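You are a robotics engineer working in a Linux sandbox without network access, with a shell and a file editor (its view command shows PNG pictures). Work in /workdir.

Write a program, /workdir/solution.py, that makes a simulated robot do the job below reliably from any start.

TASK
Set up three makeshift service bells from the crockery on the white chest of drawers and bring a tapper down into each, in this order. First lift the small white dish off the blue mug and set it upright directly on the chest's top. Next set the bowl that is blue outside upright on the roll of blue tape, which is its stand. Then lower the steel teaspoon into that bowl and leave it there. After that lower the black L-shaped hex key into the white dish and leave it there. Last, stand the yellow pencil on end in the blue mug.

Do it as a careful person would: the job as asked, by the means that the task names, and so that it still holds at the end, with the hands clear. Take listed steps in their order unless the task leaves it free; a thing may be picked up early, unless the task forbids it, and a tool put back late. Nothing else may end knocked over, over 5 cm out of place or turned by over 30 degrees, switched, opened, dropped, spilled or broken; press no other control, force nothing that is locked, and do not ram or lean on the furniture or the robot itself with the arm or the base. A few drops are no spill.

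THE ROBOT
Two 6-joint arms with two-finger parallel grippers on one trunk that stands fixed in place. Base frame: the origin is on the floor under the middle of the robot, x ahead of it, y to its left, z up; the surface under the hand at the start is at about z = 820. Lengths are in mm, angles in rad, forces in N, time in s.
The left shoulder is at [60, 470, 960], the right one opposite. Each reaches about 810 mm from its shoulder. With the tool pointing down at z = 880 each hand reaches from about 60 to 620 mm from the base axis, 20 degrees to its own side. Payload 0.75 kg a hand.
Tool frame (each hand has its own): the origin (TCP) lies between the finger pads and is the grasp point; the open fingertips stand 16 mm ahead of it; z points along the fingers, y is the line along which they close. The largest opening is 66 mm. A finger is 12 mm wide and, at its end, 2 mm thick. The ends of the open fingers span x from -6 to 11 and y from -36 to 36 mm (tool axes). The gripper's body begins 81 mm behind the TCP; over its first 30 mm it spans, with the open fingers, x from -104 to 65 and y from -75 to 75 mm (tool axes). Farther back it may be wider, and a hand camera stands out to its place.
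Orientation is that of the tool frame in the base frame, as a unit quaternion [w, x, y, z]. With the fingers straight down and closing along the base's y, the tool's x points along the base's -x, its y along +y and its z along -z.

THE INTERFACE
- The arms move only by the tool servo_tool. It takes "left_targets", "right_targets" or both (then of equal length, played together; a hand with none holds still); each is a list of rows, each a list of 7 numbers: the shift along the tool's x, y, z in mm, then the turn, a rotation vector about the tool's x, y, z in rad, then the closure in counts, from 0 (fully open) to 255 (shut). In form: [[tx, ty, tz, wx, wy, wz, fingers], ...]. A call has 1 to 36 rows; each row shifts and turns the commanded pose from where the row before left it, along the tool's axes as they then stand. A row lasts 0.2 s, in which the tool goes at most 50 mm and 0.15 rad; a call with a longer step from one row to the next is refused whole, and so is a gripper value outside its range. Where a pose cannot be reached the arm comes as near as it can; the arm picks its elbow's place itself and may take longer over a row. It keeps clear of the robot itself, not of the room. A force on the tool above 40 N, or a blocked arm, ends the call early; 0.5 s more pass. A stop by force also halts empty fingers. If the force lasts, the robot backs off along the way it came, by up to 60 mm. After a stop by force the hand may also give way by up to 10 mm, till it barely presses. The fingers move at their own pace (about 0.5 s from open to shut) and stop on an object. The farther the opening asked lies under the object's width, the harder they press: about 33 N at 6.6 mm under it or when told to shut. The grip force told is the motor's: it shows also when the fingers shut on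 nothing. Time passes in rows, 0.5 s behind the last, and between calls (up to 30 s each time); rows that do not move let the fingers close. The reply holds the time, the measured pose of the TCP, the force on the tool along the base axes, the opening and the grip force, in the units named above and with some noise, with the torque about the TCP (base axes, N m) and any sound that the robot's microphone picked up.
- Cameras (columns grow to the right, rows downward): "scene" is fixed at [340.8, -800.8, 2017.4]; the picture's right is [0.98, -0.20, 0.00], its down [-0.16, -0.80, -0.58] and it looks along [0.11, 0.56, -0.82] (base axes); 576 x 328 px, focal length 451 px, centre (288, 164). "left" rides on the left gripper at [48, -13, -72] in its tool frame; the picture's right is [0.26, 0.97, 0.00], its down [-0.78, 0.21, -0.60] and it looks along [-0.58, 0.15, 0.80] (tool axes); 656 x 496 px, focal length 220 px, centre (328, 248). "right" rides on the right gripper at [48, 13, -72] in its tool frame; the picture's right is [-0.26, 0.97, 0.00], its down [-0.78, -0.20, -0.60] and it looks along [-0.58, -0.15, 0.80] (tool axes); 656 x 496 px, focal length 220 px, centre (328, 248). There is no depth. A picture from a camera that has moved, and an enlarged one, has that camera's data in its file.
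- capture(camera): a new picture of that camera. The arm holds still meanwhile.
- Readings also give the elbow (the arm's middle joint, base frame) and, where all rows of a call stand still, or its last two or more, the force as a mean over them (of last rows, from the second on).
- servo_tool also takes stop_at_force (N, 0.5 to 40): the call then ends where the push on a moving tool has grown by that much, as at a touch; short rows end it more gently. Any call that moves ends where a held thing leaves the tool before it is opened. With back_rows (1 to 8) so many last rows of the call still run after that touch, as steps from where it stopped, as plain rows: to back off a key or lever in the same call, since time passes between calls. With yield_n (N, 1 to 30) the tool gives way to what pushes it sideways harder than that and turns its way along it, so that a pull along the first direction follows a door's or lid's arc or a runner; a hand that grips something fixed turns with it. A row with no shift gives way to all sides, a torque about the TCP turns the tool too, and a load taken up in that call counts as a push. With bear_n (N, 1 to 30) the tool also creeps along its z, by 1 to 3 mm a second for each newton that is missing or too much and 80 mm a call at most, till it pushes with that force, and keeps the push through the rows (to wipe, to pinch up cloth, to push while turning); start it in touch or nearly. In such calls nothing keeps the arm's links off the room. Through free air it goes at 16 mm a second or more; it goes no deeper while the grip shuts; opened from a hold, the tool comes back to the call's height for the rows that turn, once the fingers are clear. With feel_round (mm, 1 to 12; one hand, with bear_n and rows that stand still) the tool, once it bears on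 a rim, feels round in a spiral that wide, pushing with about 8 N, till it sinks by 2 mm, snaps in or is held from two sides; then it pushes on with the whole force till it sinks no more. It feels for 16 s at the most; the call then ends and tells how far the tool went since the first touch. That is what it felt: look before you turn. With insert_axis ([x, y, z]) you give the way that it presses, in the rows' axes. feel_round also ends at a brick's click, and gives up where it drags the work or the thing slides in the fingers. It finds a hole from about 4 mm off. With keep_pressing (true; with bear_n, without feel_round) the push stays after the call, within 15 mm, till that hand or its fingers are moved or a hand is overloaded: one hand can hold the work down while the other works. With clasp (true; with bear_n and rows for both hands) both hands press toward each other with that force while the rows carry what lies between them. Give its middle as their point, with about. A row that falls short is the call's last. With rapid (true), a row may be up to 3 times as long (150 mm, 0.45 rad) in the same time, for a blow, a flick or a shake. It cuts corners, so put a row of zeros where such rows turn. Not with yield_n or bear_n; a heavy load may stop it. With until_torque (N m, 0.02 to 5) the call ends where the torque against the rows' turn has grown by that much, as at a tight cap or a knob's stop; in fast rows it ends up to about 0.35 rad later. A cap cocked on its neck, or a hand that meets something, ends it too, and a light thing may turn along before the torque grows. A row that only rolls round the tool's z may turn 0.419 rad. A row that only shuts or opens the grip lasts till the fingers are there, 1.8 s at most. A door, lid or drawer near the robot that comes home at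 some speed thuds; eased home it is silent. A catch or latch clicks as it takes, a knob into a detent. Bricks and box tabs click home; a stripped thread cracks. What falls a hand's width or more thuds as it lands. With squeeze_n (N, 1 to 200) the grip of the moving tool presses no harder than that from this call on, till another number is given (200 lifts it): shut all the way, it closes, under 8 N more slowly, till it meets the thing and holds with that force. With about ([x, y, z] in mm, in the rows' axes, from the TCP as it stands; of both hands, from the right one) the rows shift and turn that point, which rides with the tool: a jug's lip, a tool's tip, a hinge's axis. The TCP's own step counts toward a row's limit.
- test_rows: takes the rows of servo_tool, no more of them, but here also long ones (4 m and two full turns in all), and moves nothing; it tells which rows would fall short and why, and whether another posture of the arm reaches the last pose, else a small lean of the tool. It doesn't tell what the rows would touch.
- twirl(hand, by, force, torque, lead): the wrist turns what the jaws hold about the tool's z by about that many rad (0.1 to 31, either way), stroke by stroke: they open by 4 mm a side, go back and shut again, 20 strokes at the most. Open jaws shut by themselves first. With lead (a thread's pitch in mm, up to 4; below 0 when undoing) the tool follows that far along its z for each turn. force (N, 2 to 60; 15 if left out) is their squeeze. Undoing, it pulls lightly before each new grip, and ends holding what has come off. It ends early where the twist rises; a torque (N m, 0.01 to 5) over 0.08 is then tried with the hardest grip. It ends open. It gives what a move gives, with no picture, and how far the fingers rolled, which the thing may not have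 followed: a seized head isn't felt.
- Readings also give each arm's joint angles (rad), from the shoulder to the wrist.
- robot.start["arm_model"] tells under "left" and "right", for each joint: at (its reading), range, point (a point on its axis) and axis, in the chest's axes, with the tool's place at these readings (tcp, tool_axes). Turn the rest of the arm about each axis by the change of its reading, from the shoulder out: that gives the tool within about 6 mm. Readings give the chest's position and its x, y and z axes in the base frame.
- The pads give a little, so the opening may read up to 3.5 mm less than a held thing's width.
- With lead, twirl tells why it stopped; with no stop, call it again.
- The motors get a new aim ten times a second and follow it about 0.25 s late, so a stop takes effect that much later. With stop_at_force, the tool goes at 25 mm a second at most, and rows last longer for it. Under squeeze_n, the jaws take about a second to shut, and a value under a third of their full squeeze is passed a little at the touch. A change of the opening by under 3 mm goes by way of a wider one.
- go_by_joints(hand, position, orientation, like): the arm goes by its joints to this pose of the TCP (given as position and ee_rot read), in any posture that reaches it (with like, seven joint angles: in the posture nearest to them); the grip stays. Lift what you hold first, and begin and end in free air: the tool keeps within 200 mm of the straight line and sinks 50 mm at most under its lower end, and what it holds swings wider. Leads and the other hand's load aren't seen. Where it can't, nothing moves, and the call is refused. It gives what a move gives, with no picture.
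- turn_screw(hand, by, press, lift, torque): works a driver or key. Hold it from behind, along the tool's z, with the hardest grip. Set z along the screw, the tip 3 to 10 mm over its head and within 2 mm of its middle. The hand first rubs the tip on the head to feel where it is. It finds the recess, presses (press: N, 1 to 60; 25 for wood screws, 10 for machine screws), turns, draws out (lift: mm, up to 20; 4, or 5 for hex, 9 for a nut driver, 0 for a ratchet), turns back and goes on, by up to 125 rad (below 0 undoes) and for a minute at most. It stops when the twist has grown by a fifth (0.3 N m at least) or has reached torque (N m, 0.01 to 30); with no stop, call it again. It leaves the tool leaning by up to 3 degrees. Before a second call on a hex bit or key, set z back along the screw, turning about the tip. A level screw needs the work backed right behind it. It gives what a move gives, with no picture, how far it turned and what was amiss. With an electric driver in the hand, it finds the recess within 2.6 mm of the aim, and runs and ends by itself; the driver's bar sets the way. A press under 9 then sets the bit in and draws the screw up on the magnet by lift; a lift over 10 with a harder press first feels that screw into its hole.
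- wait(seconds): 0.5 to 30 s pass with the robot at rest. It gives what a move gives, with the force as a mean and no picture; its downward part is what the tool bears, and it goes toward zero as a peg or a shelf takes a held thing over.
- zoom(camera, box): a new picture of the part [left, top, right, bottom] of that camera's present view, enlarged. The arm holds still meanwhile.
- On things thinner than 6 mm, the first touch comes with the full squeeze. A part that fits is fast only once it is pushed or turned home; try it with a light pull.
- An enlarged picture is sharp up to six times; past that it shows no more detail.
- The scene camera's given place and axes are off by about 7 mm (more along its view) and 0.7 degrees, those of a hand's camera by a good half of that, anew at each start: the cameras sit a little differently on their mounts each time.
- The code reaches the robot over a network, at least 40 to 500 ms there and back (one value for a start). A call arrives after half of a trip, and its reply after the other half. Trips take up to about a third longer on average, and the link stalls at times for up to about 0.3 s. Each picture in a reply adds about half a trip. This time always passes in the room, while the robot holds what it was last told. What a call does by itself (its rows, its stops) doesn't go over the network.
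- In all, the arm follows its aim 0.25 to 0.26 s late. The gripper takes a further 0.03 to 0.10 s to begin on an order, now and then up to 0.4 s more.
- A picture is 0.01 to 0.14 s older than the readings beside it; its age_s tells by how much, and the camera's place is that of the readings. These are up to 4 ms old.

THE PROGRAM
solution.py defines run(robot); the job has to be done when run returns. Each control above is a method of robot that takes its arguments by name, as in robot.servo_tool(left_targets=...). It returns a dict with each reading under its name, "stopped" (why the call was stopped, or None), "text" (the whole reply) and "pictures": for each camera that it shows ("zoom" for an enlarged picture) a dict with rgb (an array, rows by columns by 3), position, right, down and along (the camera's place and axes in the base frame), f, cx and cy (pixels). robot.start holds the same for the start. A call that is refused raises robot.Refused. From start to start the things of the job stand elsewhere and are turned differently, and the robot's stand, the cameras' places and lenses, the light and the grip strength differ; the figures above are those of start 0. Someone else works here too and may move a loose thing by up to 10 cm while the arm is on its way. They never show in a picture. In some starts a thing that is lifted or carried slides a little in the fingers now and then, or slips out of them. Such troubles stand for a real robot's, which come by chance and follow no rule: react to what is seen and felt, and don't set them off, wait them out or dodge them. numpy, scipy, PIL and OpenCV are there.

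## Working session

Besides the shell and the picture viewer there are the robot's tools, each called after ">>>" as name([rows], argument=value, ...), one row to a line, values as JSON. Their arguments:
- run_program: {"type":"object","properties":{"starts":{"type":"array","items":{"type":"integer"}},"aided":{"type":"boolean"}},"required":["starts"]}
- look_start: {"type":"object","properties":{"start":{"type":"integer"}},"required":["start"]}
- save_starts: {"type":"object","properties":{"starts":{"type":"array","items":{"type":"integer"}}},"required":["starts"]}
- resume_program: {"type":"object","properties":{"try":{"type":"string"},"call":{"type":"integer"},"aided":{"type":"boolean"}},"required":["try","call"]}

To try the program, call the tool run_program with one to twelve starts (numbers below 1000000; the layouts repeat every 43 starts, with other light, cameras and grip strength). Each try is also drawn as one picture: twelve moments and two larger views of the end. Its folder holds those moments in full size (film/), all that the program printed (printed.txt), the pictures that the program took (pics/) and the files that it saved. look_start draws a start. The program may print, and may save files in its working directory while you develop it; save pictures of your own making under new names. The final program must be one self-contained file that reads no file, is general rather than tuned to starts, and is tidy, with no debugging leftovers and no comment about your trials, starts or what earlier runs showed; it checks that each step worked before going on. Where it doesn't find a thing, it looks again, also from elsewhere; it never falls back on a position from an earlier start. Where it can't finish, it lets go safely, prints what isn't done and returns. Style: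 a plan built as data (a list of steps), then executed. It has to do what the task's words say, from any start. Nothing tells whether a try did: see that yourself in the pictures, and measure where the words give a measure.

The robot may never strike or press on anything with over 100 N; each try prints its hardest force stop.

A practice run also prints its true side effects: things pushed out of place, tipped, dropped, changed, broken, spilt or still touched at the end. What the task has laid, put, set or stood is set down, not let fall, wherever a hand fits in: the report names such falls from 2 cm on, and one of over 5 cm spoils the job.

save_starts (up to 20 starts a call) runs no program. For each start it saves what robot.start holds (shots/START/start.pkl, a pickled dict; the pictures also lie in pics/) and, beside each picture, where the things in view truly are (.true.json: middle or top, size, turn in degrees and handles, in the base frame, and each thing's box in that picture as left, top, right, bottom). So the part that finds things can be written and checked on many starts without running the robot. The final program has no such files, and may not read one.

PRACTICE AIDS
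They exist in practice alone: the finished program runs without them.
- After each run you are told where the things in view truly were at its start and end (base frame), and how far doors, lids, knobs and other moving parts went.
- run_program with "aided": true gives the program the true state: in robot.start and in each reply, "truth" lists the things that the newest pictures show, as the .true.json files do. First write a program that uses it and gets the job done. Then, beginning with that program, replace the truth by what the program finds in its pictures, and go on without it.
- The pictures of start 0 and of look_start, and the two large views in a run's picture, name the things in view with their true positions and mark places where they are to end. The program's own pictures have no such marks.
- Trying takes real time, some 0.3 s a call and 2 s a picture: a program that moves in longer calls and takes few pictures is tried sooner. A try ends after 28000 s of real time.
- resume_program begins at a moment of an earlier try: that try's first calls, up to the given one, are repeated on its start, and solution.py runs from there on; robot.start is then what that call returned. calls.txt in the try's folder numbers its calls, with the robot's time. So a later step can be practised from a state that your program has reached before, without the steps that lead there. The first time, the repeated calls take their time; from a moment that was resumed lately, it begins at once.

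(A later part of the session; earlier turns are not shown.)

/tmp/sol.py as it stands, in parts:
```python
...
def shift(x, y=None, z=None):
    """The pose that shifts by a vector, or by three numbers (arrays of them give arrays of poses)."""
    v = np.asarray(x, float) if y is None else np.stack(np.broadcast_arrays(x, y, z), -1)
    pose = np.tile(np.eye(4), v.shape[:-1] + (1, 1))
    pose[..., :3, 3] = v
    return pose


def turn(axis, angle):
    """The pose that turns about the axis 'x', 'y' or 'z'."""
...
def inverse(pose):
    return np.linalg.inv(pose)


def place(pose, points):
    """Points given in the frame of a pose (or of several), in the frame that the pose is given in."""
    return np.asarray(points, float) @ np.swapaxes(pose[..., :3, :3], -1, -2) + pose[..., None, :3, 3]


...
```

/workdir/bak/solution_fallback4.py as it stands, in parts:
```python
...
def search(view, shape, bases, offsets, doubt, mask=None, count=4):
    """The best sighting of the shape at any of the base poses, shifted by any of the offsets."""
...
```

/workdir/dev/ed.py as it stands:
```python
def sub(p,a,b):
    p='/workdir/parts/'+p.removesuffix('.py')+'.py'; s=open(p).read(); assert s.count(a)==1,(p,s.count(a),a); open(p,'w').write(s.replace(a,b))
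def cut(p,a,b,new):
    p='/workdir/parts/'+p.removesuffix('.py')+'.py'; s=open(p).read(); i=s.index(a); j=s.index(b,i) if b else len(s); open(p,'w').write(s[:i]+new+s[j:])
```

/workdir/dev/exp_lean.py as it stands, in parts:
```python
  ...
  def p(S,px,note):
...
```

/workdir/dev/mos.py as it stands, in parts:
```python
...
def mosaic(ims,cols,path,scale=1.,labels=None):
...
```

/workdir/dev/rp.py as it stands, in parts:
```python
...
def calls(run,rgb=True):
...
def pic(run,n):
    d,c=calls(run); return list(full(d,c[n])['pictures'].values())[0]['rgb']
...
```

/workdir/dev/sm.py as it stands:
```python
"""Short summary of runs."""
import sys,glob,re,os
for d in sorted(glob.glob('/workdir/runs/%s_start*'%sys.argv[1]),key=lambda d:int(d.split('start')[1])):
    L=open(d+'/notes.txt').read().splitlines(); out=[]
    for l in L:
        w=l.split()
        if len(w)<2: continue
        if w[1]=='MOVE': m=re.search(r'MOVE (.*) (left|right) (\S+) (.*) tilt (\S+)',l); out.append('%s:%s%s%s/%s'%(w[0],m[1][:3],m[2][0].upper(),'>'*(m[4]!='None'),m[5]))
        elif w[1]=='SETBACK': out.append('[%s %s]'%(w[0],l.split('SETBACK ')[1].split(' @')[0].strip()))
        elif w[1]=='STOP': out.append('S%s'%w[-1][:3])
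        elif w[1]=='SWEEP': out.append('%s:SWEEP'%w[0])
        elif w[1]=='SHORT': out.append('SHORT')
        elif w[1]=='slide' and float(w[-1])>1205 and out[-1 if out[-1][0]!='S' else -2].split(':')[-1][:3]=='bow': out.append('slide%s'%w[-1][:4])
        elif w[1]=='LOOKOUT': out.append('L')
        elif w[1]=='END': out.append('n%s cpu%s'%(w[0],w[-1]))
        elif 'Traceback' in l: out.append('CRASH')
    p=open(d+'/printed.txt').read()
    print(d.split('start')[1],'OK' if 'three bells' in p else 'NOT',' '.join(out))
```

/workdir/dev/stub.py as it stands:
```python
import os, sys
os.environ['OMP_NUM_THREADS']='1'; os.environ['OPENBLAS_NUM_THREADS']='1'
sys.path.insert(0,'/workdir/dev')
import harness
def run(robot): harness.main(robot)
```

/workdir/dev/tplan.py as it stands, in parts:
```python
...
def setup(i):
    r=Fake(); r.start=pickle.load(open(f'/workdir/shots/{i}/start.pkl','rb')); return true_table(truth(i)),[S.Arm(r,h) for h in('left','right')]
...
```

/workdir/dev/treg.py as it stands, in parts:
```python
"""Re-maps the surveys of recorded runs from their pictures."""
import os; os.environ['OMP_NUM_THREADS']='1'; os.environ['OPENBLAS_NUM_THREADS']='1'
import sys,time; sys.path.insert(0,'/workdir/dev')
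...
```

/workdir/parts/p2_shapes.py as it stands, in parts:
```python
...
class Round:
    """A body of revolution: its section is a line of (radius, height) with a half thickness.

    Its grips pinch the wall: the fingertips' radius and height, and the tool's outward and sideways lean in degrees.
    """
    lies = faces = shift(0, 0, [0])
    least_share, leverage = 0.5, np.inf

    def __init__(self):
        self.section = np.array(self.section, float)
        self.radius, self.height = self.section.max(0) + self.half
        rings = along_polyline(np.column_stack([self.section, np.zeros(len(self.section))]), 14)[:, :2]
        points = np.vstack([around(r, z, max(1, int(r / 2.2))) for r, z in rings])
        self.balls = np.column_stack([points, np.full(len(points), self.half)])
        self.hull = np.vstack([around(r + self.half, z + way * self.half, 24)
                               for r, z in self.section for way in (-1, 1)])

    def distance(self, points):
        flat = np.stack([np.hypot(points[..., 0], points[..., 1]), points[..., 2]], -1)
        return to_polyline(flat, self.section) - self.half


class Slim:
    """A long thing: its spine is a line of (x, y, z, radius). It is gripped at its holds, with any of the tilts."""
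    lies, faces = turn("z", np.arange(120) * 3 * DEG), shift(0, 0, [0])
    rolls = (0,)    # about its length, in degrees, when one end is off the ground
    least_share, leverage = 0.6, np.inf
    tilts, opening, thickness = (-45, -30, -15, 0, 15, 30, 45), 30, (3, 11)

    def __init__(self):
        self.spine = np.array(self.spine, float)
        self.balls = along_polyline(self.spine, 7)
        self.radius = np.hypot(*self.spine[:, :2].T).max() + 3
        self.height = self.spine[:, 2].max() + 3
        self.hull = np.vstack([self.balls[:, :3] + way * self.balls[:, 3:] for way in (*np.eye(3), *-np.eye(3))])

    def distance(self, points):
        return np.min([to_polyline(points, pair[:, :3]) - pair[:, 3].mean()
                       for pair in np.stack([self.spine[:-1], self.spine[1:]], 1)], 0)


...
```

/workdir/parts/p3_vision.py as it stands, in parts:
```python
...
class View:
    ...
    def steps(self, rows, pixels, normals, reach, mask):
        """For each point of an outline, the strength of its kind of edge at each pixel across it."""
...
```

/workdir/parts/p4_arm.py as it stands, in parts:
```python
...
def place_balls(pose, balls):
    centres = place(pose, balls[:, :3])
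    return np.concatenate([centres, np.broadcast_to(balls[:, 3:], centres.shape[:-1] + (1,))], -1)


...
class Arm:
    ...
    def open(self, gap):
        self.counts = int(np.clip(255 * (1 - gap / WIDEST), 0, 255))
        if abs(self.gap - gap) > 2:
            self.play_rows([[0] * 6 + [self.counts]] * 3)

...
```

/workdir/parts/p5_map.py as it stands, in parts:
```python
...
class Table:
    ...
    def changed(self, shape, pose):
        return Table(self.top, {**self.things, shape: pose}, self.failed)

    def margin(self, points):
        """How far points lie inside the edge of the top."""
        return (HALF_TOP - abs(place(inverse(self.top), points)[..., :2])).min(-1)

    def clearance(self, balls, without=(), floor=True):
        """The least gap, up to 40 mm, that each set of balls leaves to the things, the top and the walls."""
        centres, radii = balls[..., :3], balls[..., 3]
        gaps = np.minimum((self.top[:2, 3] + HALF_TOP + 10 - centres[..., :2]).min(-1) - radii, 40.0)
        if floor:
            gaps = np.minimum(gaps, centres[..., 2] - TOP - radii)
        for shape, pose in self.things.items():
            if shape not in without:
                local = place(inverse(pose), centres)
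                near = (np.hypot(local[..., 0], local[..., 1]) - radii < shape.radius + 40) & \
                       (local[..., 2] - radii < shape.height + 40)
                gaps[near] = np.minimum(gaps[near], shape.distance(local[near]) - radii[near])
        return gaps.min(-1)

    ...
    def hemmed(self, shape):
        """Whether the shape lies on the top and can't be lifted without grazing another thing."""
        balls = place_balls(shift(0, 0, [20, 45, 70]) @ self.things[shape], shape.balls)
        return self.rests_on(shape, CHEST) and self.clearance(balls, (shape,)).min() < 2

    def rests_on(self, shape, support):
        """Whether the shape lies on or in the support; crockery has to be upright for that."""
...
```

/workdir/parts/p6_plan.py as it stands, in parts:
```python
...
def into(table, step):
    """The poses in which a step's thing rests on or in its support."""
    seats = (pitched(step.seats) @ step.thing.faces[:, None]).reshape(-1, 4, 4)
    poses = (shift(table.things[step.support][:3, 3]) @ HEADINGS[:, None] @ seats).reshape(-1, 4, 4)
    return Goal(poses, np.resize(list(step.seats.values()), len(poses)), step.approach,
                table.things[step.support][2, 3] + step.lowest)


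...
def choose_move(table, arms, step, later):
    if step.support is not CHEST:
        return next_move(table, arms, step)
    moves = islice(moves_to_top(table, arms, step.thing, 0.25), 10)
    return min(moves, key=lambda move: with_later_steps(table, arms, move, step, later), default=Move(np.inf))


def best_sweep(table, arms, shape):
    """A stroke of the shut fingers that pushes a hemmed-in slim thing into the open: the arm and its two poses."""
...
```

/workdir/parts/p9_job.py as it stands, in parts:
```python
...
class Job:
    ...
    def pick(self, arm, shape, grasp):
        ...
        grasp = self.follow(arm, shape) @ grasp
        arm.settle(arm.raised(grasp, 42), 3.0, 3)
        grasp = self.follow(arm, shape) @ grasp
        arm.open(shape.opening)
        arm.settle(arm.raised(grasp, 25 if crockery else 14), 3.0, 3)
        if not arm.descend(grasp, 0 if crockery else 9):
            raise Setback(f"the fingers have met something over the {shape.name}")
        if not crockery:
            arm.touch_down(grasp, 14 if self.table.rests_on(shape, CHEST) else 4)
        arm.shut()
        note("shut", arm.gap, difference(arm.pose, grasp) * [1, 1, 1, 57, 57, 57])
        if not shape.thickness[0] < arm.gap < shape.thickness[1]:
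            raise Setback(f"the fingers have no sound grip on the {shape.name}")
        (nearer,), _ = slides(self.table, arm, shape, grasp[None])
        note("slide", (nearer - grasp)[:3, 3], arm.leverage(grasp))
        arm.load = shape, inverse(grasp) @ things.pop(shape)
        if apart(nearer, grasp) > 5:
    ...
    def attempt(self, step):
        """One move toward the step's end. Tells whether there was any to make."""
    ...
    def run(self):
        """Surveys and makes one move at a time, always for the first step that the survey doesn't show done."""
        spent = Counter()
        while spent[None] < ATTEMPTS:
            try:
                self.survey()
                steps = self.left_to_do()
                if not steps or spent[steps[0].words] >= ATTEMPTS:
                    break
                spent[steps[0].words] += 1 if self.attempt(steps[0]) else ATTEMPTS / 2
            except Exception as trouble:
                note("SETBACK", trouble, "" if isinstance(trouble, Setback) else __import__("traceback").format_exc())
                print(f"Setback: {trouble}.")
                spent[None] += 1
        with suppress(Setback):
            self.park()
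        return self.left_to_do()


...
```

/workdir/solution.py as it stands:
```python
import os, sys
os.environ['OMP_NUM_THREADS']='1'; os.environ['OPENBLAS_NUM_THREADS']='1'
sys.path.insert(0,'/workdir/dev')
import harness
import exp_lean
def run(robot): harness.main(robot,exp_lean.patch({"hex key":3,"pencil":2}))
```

```bash
cd /workdir && cp bak/solution_fallback4.py /tmp/keep.py; python dev/sm.py 032; for s in 27 28 29 30; do echo == $s; grep -E "MOVE|TRUTH|MAP|SETBACK|shut|SWEEP" runs/032_start$s/notes.txt | python -c "
import sys,re
for l in sys.stdin:
    w=l.split()
    if w[1] in('MAP','TRUTH'): l=' '.join(w[:2])+' '+' | '.join(p.replace(w[0]+' '+w[1],'').strip() for p in l.split('|') if re.search('key|hex|ncil|penc|dish',p))
    print(re.sub(r'\s+',' ',l)[:170])
" | head -60 | tail -n +5; done | cut -c1-175 | head -150
```

```text
27 OK 9:disL>/34 51:hexL>/0 84:hexL>/15 115:hexL>/15 145:hexL/15 182:penL>/0 222:penL>/12 254:SWEEP 280:penL/12 L n343 cpu76
28 OK 5:disR>/23 49:hexL>/0 [55 the hex key doesn't show where it was] 60:hexL>/15 90:hexL>/30 125:hexR/38 163:penR>/25 [170 the pencil is not where it was] 177:penR>/25 213:penR/1 n263 cpu74
29 NOT 7:disR>/17 48:hexL>/15 79:hexL>/15 109:hexL>/16 L L L 147:hexL/16 [149 the hex key is not where it was] 156:hexR/33 L L L L L 218:penL/12 [220 the pencil doesn't show where it was] L L L L L 242:penL/12 [244 the pencil doesn't show where it was] L L L L L 266:penR/12 [268 the pencil doesn't show where it was] L L L L L 288:penR/25 [290 the pencil doesn't show where it was] L L L L L 310:penR/12 [312 the pencil doesn't show where it was] L L L L L 332:penL/12 [334 the pencil doesn't show where it was] L L L L L 356:penL/12 [358 the pencil doesn't show where it was] L L L L L 378:penR/12 [380 the pencil doesn't show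 where it was] L L L L L 400:penR/0 [402 the pencil doesn't show where it was] L L L L L 422:penR/25 [424 the pencil doesn't show where it was] L L L L L 444:penR/12 [446 the pencil doesn't show where it was] L L L L L 466:penL/35 [468 the pencil doesn't show where it was] L L L L L 488:penR/12 [490 the pencil doesn't show where it was] L L L L L 510:penL/35 [512 the pencil doesn't show where it was] L L L L L n532 cpu366
30 OK L 12:disR>/17 49:hexL>/0 75:hexL>/0 103:hexL>/16 [106 the hex key is not where it was] 111:hexL/12 [115 the hex key is not where it was] 120:hexL/19 159:penR>/12 191:penR>/25 221:penL/25 n271 cpu79
== 27
51 MAP penc [382 4 819] t0 | hex [414 219 820] t0 | dish [529 256 820] t0
51 TRUTH dish [538 258 831] y94 t0 | key [439 225 822] y-71 t0 | ncil [392 5 824] y-99 t0
 51 MOVE hex key left 0.0 SPOIL d52 a195 tilt 0 
 67 shut 4.7 [-1.4 -0.8 -0.1 -0.2 -0.4 -0.1] @ [437 224] z[820 825] y-71 t0 
84 MAP penc [382 4 819] t0 | dish [529 255 819] t0 | hex [522 332 834] t130
84 TRUTH dish [538 258 831] y94 t0 | key [527 323 826] y-52 t134 | ncil [392 5 824] y-99 t0
 84 MOVE hex key left 1.5 SPOIL d59 a30 tilt 15 
 97 shut 4.2 [-1.9 0.7 -4.8 0.2 0.4 -0.2] @ [524 321] z[804 852] y-52 t144 
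115 MAP penc [382 4 819] t0 | dish [529 256 820] t0 | hex [473 302 825] t180
115 TRUTH dish [538 258 831] y95 t0 | key [478 318 822] y-161 t180 | ncil [392 5 824] y-99 t0
 115 MOVE hex key left 0.6 SPOIL d53 a-34 tilt 15 
 130 shut 4.7 [-0.3 0.8 -0.8 0.5 -0.1 -0. ] @ [477 319] z[820 826] y-160 t179 
145 MAP penc [382 4 819] t0 | dish [529 255 820] t0 | hex [497 188 825] t180
145 TRUTH dish [538 258 831] y95 t0 | key [503 204 822] y-168 t180 | ncil [392 5 824] y-99 t0
 145 MOVE hex key left 1.3 None tilt 15 
 158 shut 4.9 [-1.5 -0.4 -1. 0.1 0.3 -0.2] @ [503 205] z[820 826] y-168 t179 
182 MAP penc [382 4 819] t0 | dish [529 255 820] t0 | hex [546 244 841] t165
182 TRUTH dish [538 258 831] y95 t0 | key [552 261 838] y-165 t166 | ncil [392 5 824] y-99 t0
 182 MOVE pencil left 0.2 SPOIL d74 a211 tilt 0 
 203 shut 5.7 [0.7 1.1 0.7 0.3 0.1 0.1] @ [393 5] z[820 828] y-99 t3 
222 MAP dish [529 255 820] t0 | hex [546 244 841] t164 | penc [477 323 819] t0
222 TRUTH dish [538 258 831] y95 t0 | key [552 261 838] y-165 t166 | ncil [487 324 824] y-8 t54
 222 MOVE pencil left 1.4 SPOIL d86 a15 tilt 12 
 237 shut 5.7 [ 0.9 -0.2 4.1 -0. -0.2 0. ] @ [487 325] z[819 830] y-8 t34 
254 MAP dish [529 255 820] t0 | hex [546 244 841] t164 | penc [498 335 819] t0
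254 TRUTH dish [538 258 831] y95 t0 | key [552 261 838] y-165 t166 | ncil [494 338 837] y140 t64
 254 SWEEP left [492.1 325.9 836.5] [526.4 375.1 836.5] tilt 20 
280 MAP dish [529 255 820] t0 | hex [546 244 841] t164 | penc [509 374 819] t0
280 TRUTH dish [538 258 831] y95 t0 | key [552 261 838] y-165 t166 | ncil [519 375 824] y147 t126
 280 MOVE pencil left 0.7 None tilt 12 
 300 shut 5.6 [ 0.7 3.2 2. 0.5 -0.4 0.7] @ [521 377] z[818 832] y148 t127 
343 MAP dish [529 255 820] t1 | hex [546 244 841] t164 | penc [480 -90 895] t57
343 TRUTH dish [538 258 831] y95 t0 | key [552 261 838] y-165 t166 | ncil [487 -87 898] y151 t123
== 28
49 MAP penc [430 86 819] t0 | hex [447 391 820] t0 | dish [367 -74 819] t0
49 TRUTH dish [367 -73 831] y85 t0 | key [433 388 822] y107 t0 | ncil [430 85 824] y-111 t0
 49 MOVE hex key left 0.1 SPOIL d87 a-10 tilt 0 
 55 SETBACK the hex key doesn't show where it was @ [349 407] z[820 825] y93 t0 
60 MAP penc [430 86 819] t0 | dish [367 -74 819] t0 | hex [363 407 820] t0
60 TRUTH dish [367 -73 831] y85 t0 | key [349 407 822] y93 t0 | ncil [430 85 824] y-111 t0
 60 MOVE hex key left 0.2 SPOIL d55 a221 tilt 15 
 76 shut 4.7 [-0.6 1. 0.5 0.3 0.1 0.2] @ [347 407] z[820 825] y93 t1 
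90 MAP penc [430 86 819] t0 | dish [367 -74 819] t0 | hex [381 -4 820] t0
90 TRUTH dish [367 -73 831] y85 t0 | key [391 8 822] y-40 t0 | ncil [430 85 824] y-111 t0
 90 MOVE hex key left 1.0 SPOIL d55 a-8 tilt 30 
 106 shut 4.3 [ 0.5 -1.4 0.6 -0.6 -0.7 0. ] @ [391 7] z[820 825] y-39 t0 
125 MAP penc [430 86 819] t0 | dish [367 -74 819] t0 | hex [ 420 -101 841] t23
125 TRUTH dish [367 -73 831] y85 t0 | key [432 -88 840] y-46 t23 | ncil [430 85 824] y-111 t0
 125 MOVE hex key right 0.8 None tilt 38 
 141 shut 4.7 [-1.5 -1.2 -6.3 0.1 0.1 0.4] @ [430 -90] z[819 863] y-46 t24 
163 MAP penc [430 86 819] t0 | dish [367 -74 820] t0 | hex [341 -74 839] t17
163 TRUTH dish [367 -73 831] y85 t0 | key [353 -62 839] y-45 t15 | ncil [430 85 824] y-111 t0
 163 MOVE pencil right 1.1 SPOIL d73 a154 tilt 25 
 170 SETBACK the pencil is not where it was @ [430 85] z[820 828] y-111 t0 
177 MAP dish [367 -74 820] t0 | hex [341 -74 839] t17 | penc [430 86 819] t0
177 TRUTH dish [367 -73 831] y85 t0 | key [353 -62 839] y-45 t15 | ncil [430 85 824] y-111 t0
 177 MOVE pencil right 2.5 SPOIL d78 a168 tilt 25 
 194 shut 6.0 [ 1.4 1.1 -0.7 0.7 -0. -0.4] @ [430 85] z[820 828] y-111 t1 
213 MAP dish [367 -74 820] t0 | hex [341 -74 839] t17 | penc [432 -88 834] t11
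213 TRUTH dish [367 -73 831] y85 t0 | key [353 -62 839] y-45 t15 | ncil [434 -91 841] y151 t13
 213 MOVE pencil right 1.8 None tilt 1 
 233 shut 5.1 [-1.4 -1.5 -6. -0.2 0.2 -0.1] @ [433 -93] z[818 865] y151 t28 
263 MAP dish [367 -74 820] t0 | hex [341 -74 839] t17 | penc [574 -43 895] t57
263 TRUTH dish [367 -73 831] y85 t0 | key [352 -62 839] y-45 t15 | ncil [571 -43 898] y180 t61
== 29
48 MAP penc [314 -49 820] t0 | hex [355 275 820] t0 | dish [365 111 819] t0
48 TRUTH dish [368 110 831] y149 t0 | key [365 259 822] y-152 t0 | ncil [317 -54 824] y-107 t0
 48 MOVE hex key left 0.4 SPOIL d63 a-43 tilt 15 
 65 shut 4.8 [-1. 1.4 0.1 0.3 -0.2 0. ] @ [365 261] z[820 825] y-152 t1 
79 MAP penc [314 -49 820] t0 | dish [365 112 820] t0 | hex [327 177 820] t0
79 TRUTH dish [368 110 831] y149 t0 | key [319 183 822] y56 t0 | ncil [317 -54 824] y-107 t0
 79 MOVE hex key left 0.6 SPOIL d76 a-1 tilt 15 
 95 shut 4.7 [ 0.4 -0. 1.4 0.1 -0.1 -0.1] @ [319 183] z[820 825] y56 t0 
109 MAP penc [314 -49 819] t0 | dish [365 111 820] t0 | hex [403 178 834] t16
109 TRUTH dish [368 110 831] y149 t0 | key [393 185 836] y66 t17 | ncil [317 -54 824] y-107 t0
 109 MOVE hex key left 0.1 SPOIL d65 a175 tilt 16 
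 124 shut 4.4 [-1.5 0.1 -4.8 0. 0.2 0. ] @ [392 186] z[819 854] y66 t18 
147 MAP penc [314 -49 819] t0 | dish [366 111 819] t0 | hex [369 84 841] t161
147 TRUTH dish [368 110 831] y151 t0 | key [356 46 825] y70 t59 | ncil [317 -54 824] y-107 t0
 147 MOVE hex key left 0.8 None tilt 16 
 149 SETBACK the hex key is not where it was @ [356 46] z[795 856] y70 t59 
156 MAP penc [314 -49 819] t0 | dish [366 111 819] t0 | hex [362 38 838] t58
156 TRUTH dish [368 110 831] y151 t0 | key [356 46 825] y70 t59 | ncil [317 -54 824] y-107 t0
 156 MOVE hex key right 3.5 None tilt 33 
 173 shut 4.4 [-0.6 -0.6 -4.5 -0.1 0. 0.1] @ [355 46] z[795 856] y70 t58 
218 MAP dish [359 109 819] t0 | hex [336 112 843] t22 | penc [314 -49 819] t0
218 TRUTH dish [362 108 831] y152 t0 | key [355 118 838] y-64 t14 | ncil [ 162 -127 49] y91 t69
 218 MOVE pencil left 0.7 None tilt 12 
 220 SETBACK the pencil doesn't show where it was @ [ 162 -127] z[44 55] y91 t69 
242 MAP dish [359 109 820] t0 | hex [336 111 842] t21 | penc [314 -49 819] t0
242 TRUTH dish [362 108 831] y152 t0 | key [355 118 838] y-64 t14 | ncil [ 162 -127 49] y91 t69
 242 MOVE pencil left 0.7 None tilt 12 
 244 SETBACK the pencil doesn't show where it was @ [ 162 -127] z[44 55] y91 t69 
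266 MAP dish [359 109 820] t0 | hex [336 112 842] t21 | penc [314 -49 819] t0
266 TRUTH dish [362 108 831] y152 t0 | key [355 118 838] y-64 t14 | ncil [ 162 -127 49] y91 t69
 266 MOVE pencil right 0.7 None tilt 12 
 268 SETBACK the pencil doesn't show where it was @ [ 162 -127] z[44 55] y91 t69 
288 MAP dish [359 109 820] t0 | hex [336 111 842] t21 | penc [314 -49 819] t0
288 TRUTH dish [362 108 831] y152 t0 | key [355 118 838] y-64 t14 | ncil [ 162 -127 49] y91 t69
 288 MOVE pencil right 0.8 None tilt 25 
 290 SETBACK the pencil doesn't show where it was @ [ 162 -127] z[44 55] y91 t69 
310 MAP dish [359 109 820] t0 | hex [337 111 842] t20 | penc [314 -49 819] t0
310 TRUTH dish [362 108 831] y152 t0 | key [355 118 838] y-64 t14 | ncil [ 162 -127 49] y91 t69
 310 MOVE pencil right 1.2 None tilt 12 
 312 SETBACK the pencil doesn't show where it was @ [ 162 -127] z[44 55] y91 t69 
332 MAP dish [359 109 820] t1 | hex [336 112 842] t20 | penc [314 -49 819] t0
332 TRUTH dish [362 108 831] y152 t0 | key [355 118 838] y-64 t14 | ncil [ 162 -127 49] y91 t69
 332 MOVE pencil left 1.5 None tilt 12 
 334 SETBACK the pencil doesn't show where it was @ [ 162 -127] z[44 55] y91 t69 
356 MAP dish [359 109 820] t1 | hex [336 111 842] t20 | penc [314 -49 819] t0
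356 TRUTH dish [362 108 831] y152 t0 | key [355 118 838] y-64 t14 | ncil [ 162 -127 49] y91 t69
 356 MOVE pencil left 1.5 None tilt 12 
 358 SETBACK the pencil doesn't show where it was @ [ 162 -127] z[44 55] y91 t69 
378 MAP dish [359 109 820] t1 | hex [337 111 842] t20 | penc [314 -49 819] t0
378 TRUTH dish [362 108 831] y152 t0 | key [355 118 838] y-64 t14 | ncil [ 162 -127 49] y91 t69
 378 MOVE pencil right 1.5 None tilt 12 
 380 SETBACK the pencil doesn't show where it was @ [ 162 -127] z[44 55] y91 t69 
400 MAP dish [359 109 820] t1 | hex [337 110 841] t14 | penc [314 -49 819] t0
400 TRUTH dish [362 108 831] y152 t0 | key [355 118 838] y-64 t14 | ncil [ 162 -127 49] y91 t69
 400 MOVE pencil right 1.6 None tilt 0 
 402 SETBACK the pencil doesn't show where it was @ [ 162 -127] z[44 55] y91 t69 
== 30
49 MAP penc [ 324 -116 819] t0 | hex [399 386 820] t0 | dish [367 6 819] t0
49 TRUTH dish [362 8 831] y105 t0 | key [379 383 822] y107 t0 | ncil [ 320 -117 824] y-61 t0
 49 MOVE hex key left 0.0 SPOIL d82 a-27 tilt 0 
 62 shut 4.8 [-0.6 -0.4 0.7 -0.1 -0.1 0.1] @ [378 383] z[820 825] y107 t0 
75 MAP penc [ 324 -116 819] t0 | dish [367 6 820] t0 | hex [328 87 819] t0
75 TRUTH dish [362 8 831] y105 t0 | key [308 90 822] y86 t0 | ncil [ 320 -117 824] y-61 t0
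 75 MOVE hex key left 0.1 SPOIL d68 a157 tilt 0 
 89 shut 4.5 [-0. -0.2 1.6 -0.1 -0. 0. ] @ [307 90] z[820 825] y85 t1 
103 MAP penc [ 324 -116 819] t0 | dish [367 6 820] t0 | hex [368 30 840] t159
103 TRUTH dish [362 8 831] y105 t0 | key [390 67 825] y-130 t59 | ncil [ 320 -117 824] y-61 t0
 103 MOVE hex key left 1.3 SPOIL d68 a23 tilt 16 
 106 SETBACK the hex key is not where it was @ [390 67] z[795 856] y-130 t59 
111 MAP penc [ 324 -116 819] t0 | dish [367 6 820] t0 | hex [387 85 827] t113
111 TRUTH dish [362 8 831] y105 t0 | key [390 67 825] y-130 t59 | ncil [ 320 -117 824] y-61 t0
 111 MOVE hex key left 4.4 None tilt 12 
 115 SETBACK the hex key is not where it was @ [390 67] z[795 856] y-130 t59 
120 MAP penc [ 324 -116 819] t0 | dish [367 6 820] t0 | hex [390 74 837] t56
120 TRUTH dish [362 8 831] y105 t0 | key [390 67 825] y-130 t59 | ncil [ 320 -117 824] y-61 t0
 120 MOVE hex key left 3.2 None tilt 19 
 133 shut 4.6 [-0.2 0.5 -3.4 -0.2 0.2 0.1] @ [389 67] z[795 856] y-129 t58 
159 MAP penc [ 324 -116 819] t0 | dish [364 7 820] t1 | hex [351 28 844] t26
159 TRUTH dish [359 10 831] y105 t0 | key [360 28 839] y-99 t15 | ncil [ 320 -117 824] y-61 t0
 159 MOVE pencil right 0.3 SPOIL d115 a-17 tilt 12 
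 175 shut 5.9 [-0. 0.2 1.7 0.1 0.1 0.1] @ [ 320 -117] z[820 828] y-61 t2 
191 MAP dish [364 8 820] t1 | hex [351 27 844] t26 | penc [ 400 -108 819] t0
191 TRUTH dish [359 10 831] y105 t0 | key [360 28 839] y-99 t15 | ncil [ 395 -110 824] y83 t0
 191 MOVE pencil right 2.0 SPOIL d105 a-34 tilt 25 
```

```bash
cd /workdir && awk '$1>=156 && $1<=218' runs/032_start29/notes.txt | cut -c1-190; python - <<'E'
import sys; sys.path.insert(0,'dev')
from rp import *; from mos import mosaic
d,C=calls('032_start29'); ims=[];lab=[]
for n,name,kw,r in C[156:206]:
    t=[t for t in r.get('truth',[]) if t['name']=='pencil']
    if name=='servo_tool': print(n,r['right_position'],r['right_ft_force'],len(kw['right_targets']) if 'right_targets' in kw else 'L', t and t[0]['centre'])
    if name=='capture': ims.append(pic('032_start29',n)); lab.append(n); print(n,kw,t and t[0]['centre'])
mosaic(ims,4,'/tmp/m.png',0.6,lab)
E
```

```text
 156 map mug 1.00 dish 0.95 bowl 0.95 tape 1.00 bott 0.70 
 156 map penc 1.00 hex ? 0.62 spoo 0.72 
 156 MAP mug [ 467 -106  820] t0 | bowl [612  65 820] t1 | tape [634 240 820] t1 | bott [467 475 819] t0 | penc [314 -49 819] t0 | dish [366 111 819] t0 | spoo [440  40 819] t0 | hex  [362  
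 156 TRUTH dish [368 110 831] y151 t0 | bowl [614  60 854] y-5 t0 | tape [636 238 832] y176 t0 | poon [439  41 827] y49 t0 |  key [356  46 825] y70 t59 | ncil [317 -54 824] y-107 t0 | mug [4
 156 MOVE hex key right 3.5 None tilt 33 
 159 locate 0.76 [ 0.7  0.2  0.1 -3.2 -0.5 -3.1] [-5.5  5.9  1.6] 
 159 find hex key 0.91/1.00/2.20 [-1.7 -2.5 -0.9 11.8 -4.  -2.3]  @ [356  46] z[795 856] y70 t59
 162 locate 0.82 [ 0.7  0.2  0.4 -3.3 -0.8 -3. ] [-5.4  5.9  3.7] 
 162 find hex key 0.96/1.00/2.05 [ 1.1  4.6 -2.4 -9.2  5.1  2.3]  @ [356  46] z[795 856] y70 t59
 166 descend [ 4.7 -1. ] [-0.7 -0.9 -1.  -0.3  0.2 -0.1] 
 172 no touch [ 8.   8.   5.5  2.8  0.9 -2.1 -4.8] 
 173 shut 4.4 [-0.6 -0.6 -4.5 -0.1  0.   0.1]  @ [355  46] z[795 856] y70 t58
 173 slide [0. 0. 0.] 1032.0800334856533 
 175 locate 0.72 [ 0.6  0.2  0.4 -3.3 -0.4 -3.7] [-4.5  7.9  5. ] 
 180 locate 0.86 [ 0.9  0.5  0.3 -3.5 -1.1 -2.1] [-4.9 10.2  4.3] 
 180 find dish 0.56/0.64/0.90 [-0.1 -0.4  0.  -0.   0.  -0. ]  @ [354 120] z[880 930] y-57 t28
 183 find dish 0.97/0.81/0.95 [-0.2  0.7  0.   0.   0.   0. ]  @ [354 120] z[880 929] y-57 t28
 185 locate 0.85 [ 1.   0.4  0.2 -3.5 -1.2 -2. ] [-4.8 10.6  4.3] 
 186 locate 0.86 [ 1.   0.4  0.2 -3.4 -1.1 -2. ] [-4.8 10.7  4.4] 
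 188 descend [34.   8.6  1.2] [-0.   0.5  1.2 -0.1 -0.  -0. ] 
 195 touch [14.2 11.8  7.5  4.6  2.6  2.1  1.9  1.3] 
 196 release [-1.7 -0.1  0.8 -0.8 -0.6  0.8]  @ [357 112] z[822 870] y-56 t26
 202 map mug 1.00 dish 0.95 bowl 0.95 tape 1.00 bott 0.70 
 202 map penc? 0.00 hex  0.93 spoo 0.72 
 204 LOOKOUT [314.4 -49.9 820. ] 
 205 locate 0.73 [ 0.8 -0.2  0.7 -3.4 -1.3 -2.9] [-5.3  8.1  1.6] 
 205 map penc? 0.00 
 207 LOOKOUT [478.6 521.9 820. ] 
 208 locate 0.86 [ 0.4 -0.2  0.9 -0.3  1.8  0.5] [ 7.3 -4.2  2.5] 
 208 map penc? 0.00 
 210 LOOKOUT [478.6 311.9 820. ] 
 211 locate 0.76 [ 0.4 -1.1  1.4 -1.2  2.3  0.4] [11.7  0.2  3.3] 
 211 map penc? 0.00 
 213 LOOKOUT [478.6  91.9 820. ] 
 214 locate 0.65 [ 0.5 -0.8  1.4 -1.3  2.3  0.7] [11.6 -0.6  3.4] 
 214 map penc? 0.00 
 216 LOOKOUT [ 478.6 -118.1  820. ] 
 217 locate 0.73 [ 1.  -0.4  1.  -4.1 -1.6 -2.7] [-5.4  9.2  0.9] 
 217 map penc? 0.00 
 218 MAP mug [ 467 -106  820] t0 | bowl [612  65 820] t1 | tape [634 240 820] t1 | bott [467 475 819] t0 | dish [359 109 819] t0 | spoo [440  40 819] t0 | hex  [336 112 843] t22 | penc [314 
 218 TRUTH dish [362 108 831] y152 t0 | bowl [614  60 854] y-5 t0 | tape [636 238 832] y176 t0 | poon [439  41 827] y49 t0 |  key [355 118 838] y-64 t14 | ncil [ 162 -127   49] y91 t69 | mug
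 218 MOVE pencil left 0.7 None tilt 12 
157 [73.3, -236.0, 1040.1] [-0.7, -2.2, -1.9] 3 [317.0, -54.0, 824.0]
158 [358.7, 9.6, 917.8] [-10.5, -13.1, 0.8] 29 [317.0, -54.0, 824.0]
159 {'camera': 'right'} [317.0, -54.0, 824.0]
160 [362.0, 10.4, 885.1] [10.9, 12.9, -7.0] 11 [317.0, -54.0, 824.0]
161 [360.7, 7.9, 886.4] [11.0, 12.5, -5.5] 3 [317.0, -54.0, 824.0]
162 {'camera': 'right'} [317.0, -54.0, 824.0]
163 [361.4, 7.9, 887.2] [9.7, 11.3, -5.6] 3 [317.0, -54.0, 824.0]
164 [359.9, 16.4, 861.8] [-10.3, -15.0, 1.2] 8 [317.0, -54.0, 824.0]
165 [358.6, 15.8, 858.2] [-6.7, -8.4, 2.5] 3 [317.0, -54.0, 824.0]
166 [359.3, 15.6, 853.6] [-4.0, -6.2, 4.4] 3 [317.0, -54.0, 824.0]
167 [360.7, 17.0, 852.8] [-0.8, -0.8, 5.1] 3 [317.0, -54.0, 824.0]
168 [359.7, 17.4, 850.2] [-1.4, -0.3, 3.7] 3 [317.0, -54.0, 824.0]
169 [360.8, 15.8, 848.1] [-0.6, -1.2, 3.9] 3 [317.0, -54.0, 824.0]
170 [359.4, 17.2, 846.1] [2.2, 3.6, 5.8] 3 [317.0, -54.0, 824.0]
171 [358.7, 15.5, 843.2] [2.3, 4.2, 5.2] 3 [317.0, -54.0, 824.0]
172 [359.2, 14.6, 840.5] [-3.3, -4.5, 5.4] 3 [317.0, -54.0, 827.0]
173 [359.9, 14.5, 839.9] [-3.6, -3.1, 4.6] 7 [262.0, -10.0, 818.0]
174 [358.4, 12.9, 887.6] [-1.6, -0.7, -9.1] 5 [162.0, -127.0, 49.0]
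175 {'camera': 'right'} [162.0, -127.0, 49.0]
176 [359.2, 13.1, 968.2] [-0.1, -1.5, -9.2] 7 [162.0, -127.0, 49.0]
177 [350.3, 66.1, 952.6] [-6.7, -15.8, -0.3] 36 [162.0, -127.0, 49.0]
178 [336.6, 110.4, 964.3] [-5.6, -22.0, -1.8] 21 [162.0, -127.0, 49.0]
179 [337.2, 111.8, 916.1] [1.4, 5.7, 4.5] 5 [162.0, -127.0, 49.0]
180 {'camera': 'right'} [162.0, -127.0, 49.0]
181 {'camera': 'scene'} [162.0, -127.0, 49.0]
184 [341.8, 104.8, 902.9] [0.3, 4.5, 5.1] 4 [162.0, -127.0, 49.0]
185 {'camera': 'right'} [162.0, -127.0, 49.0]
186 {'camera': 'right'} [162.0, -127.0, 49.0]
187 [341.3, 104.7, 877.0] [1.1, 4.9, 4.9] 5 [162.0, -127.0, 49.0]
188 [342.0, 104.4, 869.6] [0.6, 5.9, 5.4] 3 [162.0, -127.0, 49.0]
189 [342.4, 104.2, 867.0] [0.7, 4.8, 4.8] 3 [162.0, -127.0, 49.0]
190 [341.9, 103.1, 862.7] [-3.2, -6.2, 3.5] 3 [162.0, -127.0, 49.0]
191 [342.4, 102.7, 860.0] [-1.5, -9.2, 5.2] 3 [162.0, -127.0, 49.0]
192 [342.4, 105.2, 858.8] [0.3, 0.6, 4.1] 3 [162.0, -127.0, 49.0]
193 [341.9, 104.6, 857.6] [1.0, -1.9, 3.6] 3 [162.0, -127.0, 49.0]
194 [341.6, 104.5, 857.2] [2.4, 2.9, 4.9] 3 [162.0, -127.0, 49.0]
195 [341.2, 103.8, 856.1] [-1.1, -6.7, 7.2] 3 [162.0, -127.0, 49.0]
196 [340.9, 103.5, 855.7] [1.2, 4.5, 3.7] 3 [162.0, -127.0, 49.0]
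197 [340.2, 103.5, 856.1] [-0.6, 3.8, 3.4] 3 [162.0, -127.0, 49.0]
198 [338.1, 103.1, 909.4] [-0.1, 1.2, -7.6] 4 [162.0, -127.0, 49.0]
199 [70.9, -233.1, 1040.0] [1.9, 12.3, 2.7] 16 [162.0, -127.0, 49.0]
200 {'camera': 'scene'} [162.0, -127.0, 49.0]
203 [70.4, -234.2, 1039.4] [1.8, 9.5, 2.1] 3 [162.0, -127.0, 49.0]
204 [233.1, -190.6, 999.2] [-7.7, -9.8, -3.9] 8 [162.0, -127.0, 49.0]
205 {'camera': 'right'} [162.0, -127.0, 49.0]
```

View /tmp/m.png

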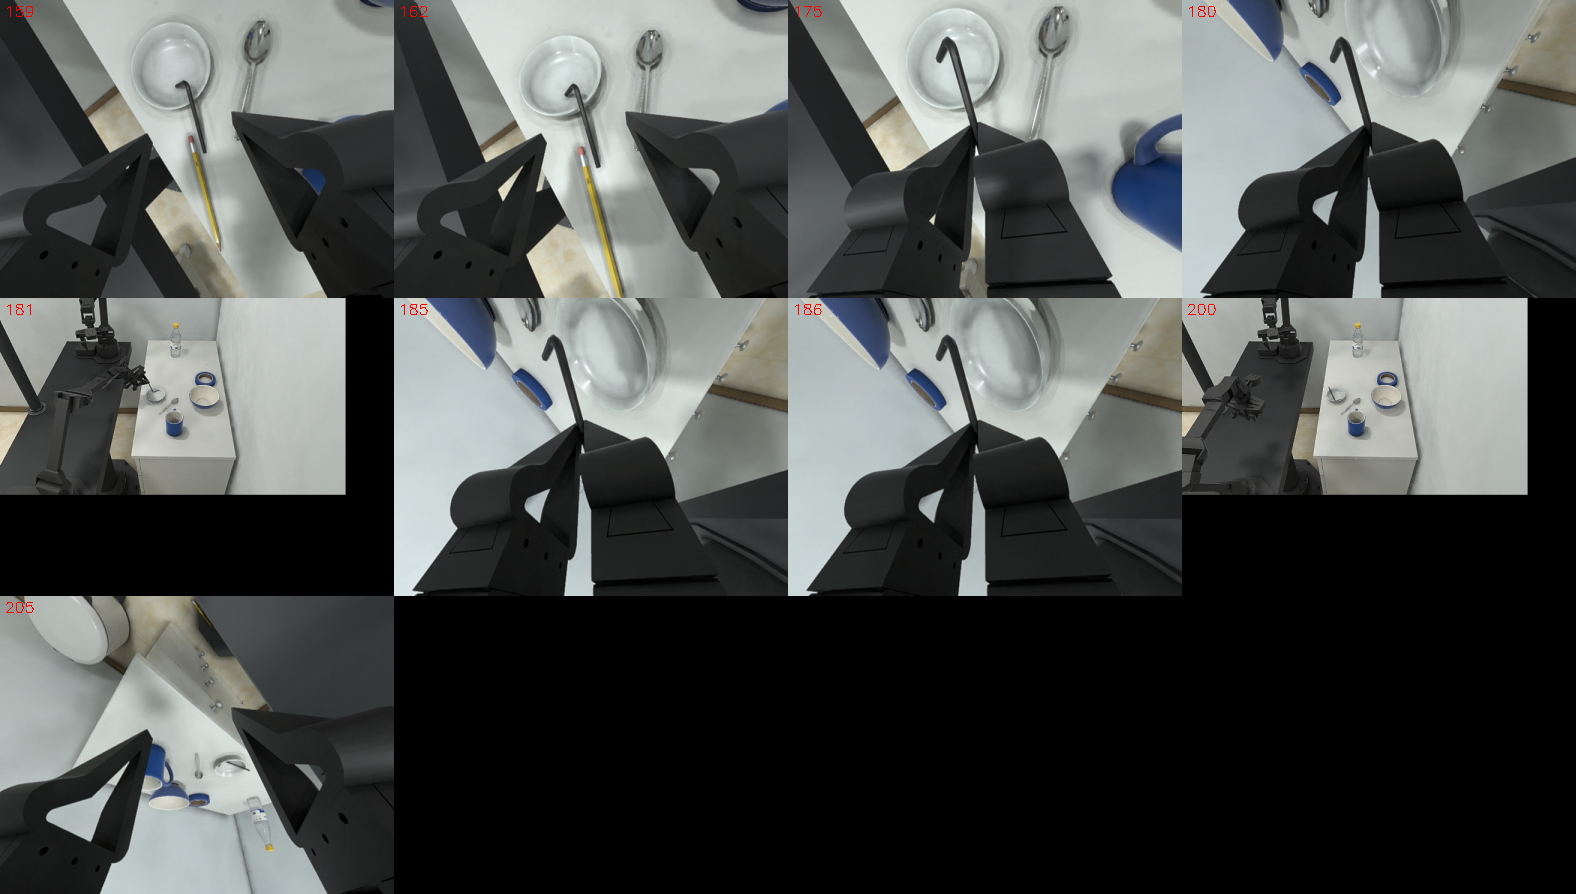

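```bash
cd /workdir && cat dev/tplan.py && python - <<'E'
import sys; sys.path.insert(0,'dev')
from ed import *
sub('p5_map','''shape.distance(local[near]) - radii[near])''','''shape.distance(local[near]) - radii[near] - shape.berth)''')
sub('p2_shapes','''    least_share, leverage = 0.5, np.inf
''','''    least_share, leverage, berth = 0.5, np.inf, 0
''')
sub('p2_shapes','''    least_share, leverage = 0.6, np.inf
''','''    least_share, leverage = 0.6, np.inf
    berth = 7       # extra room that everything else leaves it, as a fingertip's touch can flick it away
''')
sub('p9_job','14 if self.table.rests_on(shape, CHEST) else 4)','14 if self.table.rests_on(shape, CHEST) else 2)')
sub('p9_job','''                spent[steps[0].words] += 1 if self.attempt(steps[0]) else ATTEMPTS / 2
''','''                hopeful = self.attempt(steps[0]) and steps[0].thing not in self.unseen
                spent[steps[0].words] += 1 if hopeful else ATTEMPTS / 2
''')
E
```

```text
import sys; sys.path.insert(0,'/workdir/dev'); from tsurvey import *; from tr import truth
from multiprocessing import Pool
np.set_printoptions(precision=0)
def setup(i):
    r=Fake(); r.start=pickle.load(open(f'/workdir/shots/{i}/start.pkl','rb')); return true_table(truth(i)),[S.Arm(r,h) for h in('left','right')]
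def one(i):
    t,arms=setup(i); out=[]; t0=time.time()
    for k,step in enumerate(S.PLAN):
        for n in range(3):
            m=S.choose_move(t,arms,step,S.PLAN[k+1:])
            if m.arm is None: out.append(step.thing.name+' NONE'); break
            rel=m.end@S.inverse(t.things[step.thing])@m.grasp; D=lambda p:np.linalg.norm(m.arm.wrist(p))
            if m.cost>1.2 or step.thing is S.BOWL: out.append('%s%s %.1f t%.0f/%.0f D%.0f/%.0f'%(step.thing.name[:3],m.arm.hand[0].upper(),m.cost,180-S.lean(m.grasp)/S.DEG,180-S.lean(rel)/S.DEG,D(m.grasp),D(rel))+' s%.0f/%.0f'%(m.arm.leverage(m.grasp),m.arm.leverage(rel))+'>'*(m.spot is not None))
            t=t.changed(step.thing,m.end)
            if m.spot is None or k==0: break
    return '%d (%.0fs) '%(i,time.time()-t0)+' | '.join(out)
if __name__=='__main__':
    for l in Pool(2).imap(one,[int(a) for a in sys.argv[1:]] or range(32)): print(l,flush=True)
```

```bash
cd /workdir && cat > dev/tfuzz.py <<'E'
"""Plans the job after one thing has been moved by up to 10 cm."""
import os; os.environ['OMP_NUM_THREADS']='1'; os.environ['OPENBLAS_NUM_THREADS']='1'
import sys; sys.path.insert(0,'/workdir/dev'); from tplan import *
def moved(t,shape,rnd):
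    for _ in range(100):
        a=rnd.uniform(0,6.28); d=rnd.uniform(40,100); P=S.shift(d*np.cos(a),d*np.sin(a),0)@t.things[shape]@S.turn('z',rnd.uniform(-.4,.4))
        b=S.place_balls(P,shape.balls); gaps=[o.distance(S.place(S.inverse(Q),b[:,:3])).min()-3 for o,Q in t.things.items() if o is not shape]
        if min(gaps)>3 and t.margin(b[:,:3]).min()>0: return t.changed(shape,P)
    return t
def fuzz(seed):
    i=seed%32; rnd=np.random.default_rng(seed); t,arms=setup(i); out=[]; kk=rnd.integers(1,5); shape=S.PLAN[kk].thing if rnd.random()<.75 else S.PLAN[kk].support
    for k,step in enumerate(S.PLAN):
        if k==kk and not(shape is S.BOWL and k==2): t=moved(t,shape,rnd)
        for n in range(4):
            m=S.choose_move(t,arms,step,S.PLAN[k+1:])
            if isinstance(step.thing,S.Slim) and (m.arm is None or t.hemmed(step.thing)):
                arm,a,b=S.best_sweep(t,arms,step.thing)
                if arm: out.append(step.thing.name[:3]+' sweep'); t=t.changed(step.thing,S.shift((b-a)[:3,3]*0.8)@t.things[step.thing]); continue
            if m.arm is None: out.append(step.thing.name+' NONE %s'%t.things[step.thing][:2,3]+(' to %s'%t.things[step.support][:2,3] if k else '')); t=t.changed(step.thing,S.into(t,step).poses[0]); break
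            if m.cost>6: out.append('%s %.1f'%(step.thing.name[:3],m.cost))
            t=t.changed(step.thing,m.end)
            if m.spot is None or k==0: break
        else: out.append(step.thing.name+' LOOP')
    return '%d(%d) %s: '%(seed,i,shape.name)+' | '.join(out) if out else None
if __name__=='__main__':
    for l in Pool(2).imap(fuzz,range(int(sys.argv[1]),int(sys.argv[2]))):
        if l: print(l,flush=True)
E
export OMP_NUM_THREADS=1 OPENBLAS_NUM_THREADS=1; time python dev/tplan.py | cut -c1-230
```

```text
0 (8s) bowL 0.4 t23/23 D567/516 s1189/1080
1 (13s) bowR 6.5 t23/23 D582/413 s1218/871> | bowL 0.0 t18/18 D530/445 s1102/910
2 (15s) bowR 4.2 t18/18 D562/561 s1161/1146> | bowL 2.2 t40/40 D570/464 s1246/1013
3 (11s) bowL 0.2 t18/18 D564/511 s1170/1043 | penL 2.2 t12/12 D531/519 s1091/1050>
4 (17s) bowR 1.8 t18/18 D554/422 s1148/871> | bowL 0.0 t18/18 D513/401 s1053/820 | spoR 2.1 t15/15 D553/552 s1139/1147>
5 (12s) bowR 2.0 t23/23 D546/499 s1146/1029> | bowL 0.1 t18/18 D548/510 s1137/1052
6 (10s) bowR 1.5 t34/34 D535/563 s1167/1204 | spoL 1.2 t15/37 D547/494 s1118/1065
7 (5s) bowL 0.3 t18/18 D568/491 s1178/995
8 (22s) bowR 3.7 t18/18 D543/529 s1127/1098> | bowL 2.2 t40/40 D570/454 s1246/992 | spoR 1.9 t15/15 D449/520 s925/1080>
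9 (12s) bowR 2.9 t23/23 D575/549 s1203/1130> | bowL 0.0 t18/18 D525/489 s1091/998
10 (7s) bowL 0.0 t18/18 D546/500 s1134/1031
11 (7s) bowL 0.2 t18/18 D559/498 s1159/1026
12 (12s) bowR 2.4 t34/34 D557/534 s1208/1139> | bowL 0.0 t18/18 D525/417 s1091/856
13 (27s) disR 1.4 t34/34 D397/578 s814/1259> | bowR 2.7 t18/18 D497/510 s1030/1058> | bowL 1.2 t34/34 D496/559 s1069/1196 | spoL 3.1 t30/52 D557/569 s1204/1276
14 (20s) disR 1.5 t34/34 D460/578 s890/1259> | bowR 2.9 t18/18 D562/562 s1165/1165> | bowL 0.9 t34/34 D566/502 s1209/1039 | spoR 2.3 t0/0 D547/547 s1082/1084>
15 (9s) disR 3.5 t34/34 D520/577 s1009/1258> | bowL 1.2 t34/34 D565/548 s1206/1167 | spoL 2.1 t0/45 D552/577 s1093/1279 | penR 1.3 t12/93 D557/524 s1138/1075
16 (16s) bowR 2.1 t23/23 D573/524 s1202/1077> | bowL 0.0 t18/18 D513/484 s1065/996 | hexL 2.5 t0/0 D442/531 s870/1052>
17 (14s) bowR 1.6 t18/18 D460/515 s945/1068> | bowL 0.1 t18/18 D554/500 s1150/1014 | spoL 1.3 t30/0 D572/562 s1207/1083
18 (22s) bowR 4.5 t40/40 D570/529 s1260/1101> | bowL 0.0 t18/18 D539/452 s1119/929 | hexL 2.9 t15/15 D433/545 s906/1132> | hexR 1.3 t15/0 D582/446 s1160/872
19 (8s) bowR 0.4 t18/18 D558/562 s1157/1158 | spoR 1.5 t15/37 D399/580 s822/1261 | hexR 1.2 t30/4 D519/535 s1061/1059
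20 (14s) bowR 2.7 t34/34 D554/546 s1197/1166> | bowL 0.0 t18/18 D540/470 s1120/928
21 (8s) bowL 0.0 t18/18 D510/524 s1060/1081
22 (30s) bowR 1.9 t23/23 D566/507 s1188/1069> | bowL 0.0 t18/18 D460/518 s942/1045 | spoR 4.1 t30/30 D581/513 s1225/1106>
23 (9s) bowL 0.1 t18/18 D554/346 s1148/696
24 (6s) bowL 0.0 t18/18 D542/495 s1125/1011
25 (16s) bowL 2.4 t40/40 D574/473 s1258/995
26 (16s) bowR 2.3 t18/18 D545/442 s1131/917> | bowL 0.3 t18/18 D569/515 s1179/1058
27 (10s) bowL 0.0 t18/18 D498/522 s1033/1076
28 (6s) bowL 0.0 t18/18 D537/420 s1115/864
29 (8s) bowL 0.2 t18/18 D566/504 s1174/1038
30 (9s) bowL 0.0 t18/18 D514/458 s1060/940
31 (7s) bowL 0.1 t18/18 D548/463 s1136/946
real	3m25.928s
user	6m37.802s
sys	0m4.136s
```

```bash
cd /workdir && (nohup python dev/tfuzz.py 0 192 > /tmp/fuzz.txt 2>&1 &) ; sed -e 's/def run(robot): harness.main(robot)/import exp_lean\ndef run(robot): harness.main(robot,exp_lean.patch({"spoon":3,"hex key":2}))/' dev/stub.py > solution.py; cat > /tmp/ln.py <<'E'
import sys,re,glob
for d in sorted(glob.glob('/workdir/runs/%s_start*'%sys.argv[1])):
    print('==',d[-8:]); cur='zzzz'; last=None
    for l in open(d+'/notes.txt'):
        w=l.split()
        if len(w)<2: continue
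        if w[1] in('MAP','TRUTH'):
            t=' '.join(p.replace(w[0]+' '+w[1],'').strip() for p in l.split('|') if re.search(cur,p))
            if w[1]=='MAP': last=t
            elif t: print(' ',w[0],re.sub(r'\s+',' ',last),' TRUE',re.sub(r'\s+',' ',t))
        elif w[1]=='MOVE':
            cur={'hex':'key|hex','spoon':'poon|spoo','pencil':'ncil|penc'}.get(w[2],'zzzz')
            if cur!='zzzz': print(re.sub(r'\s+',' ',l))
        elif w[1] in('SETBACK','SWEEP'): print(re.sub(r'\s+',' ',l)[:100])
E
```

```text
(no output)
```

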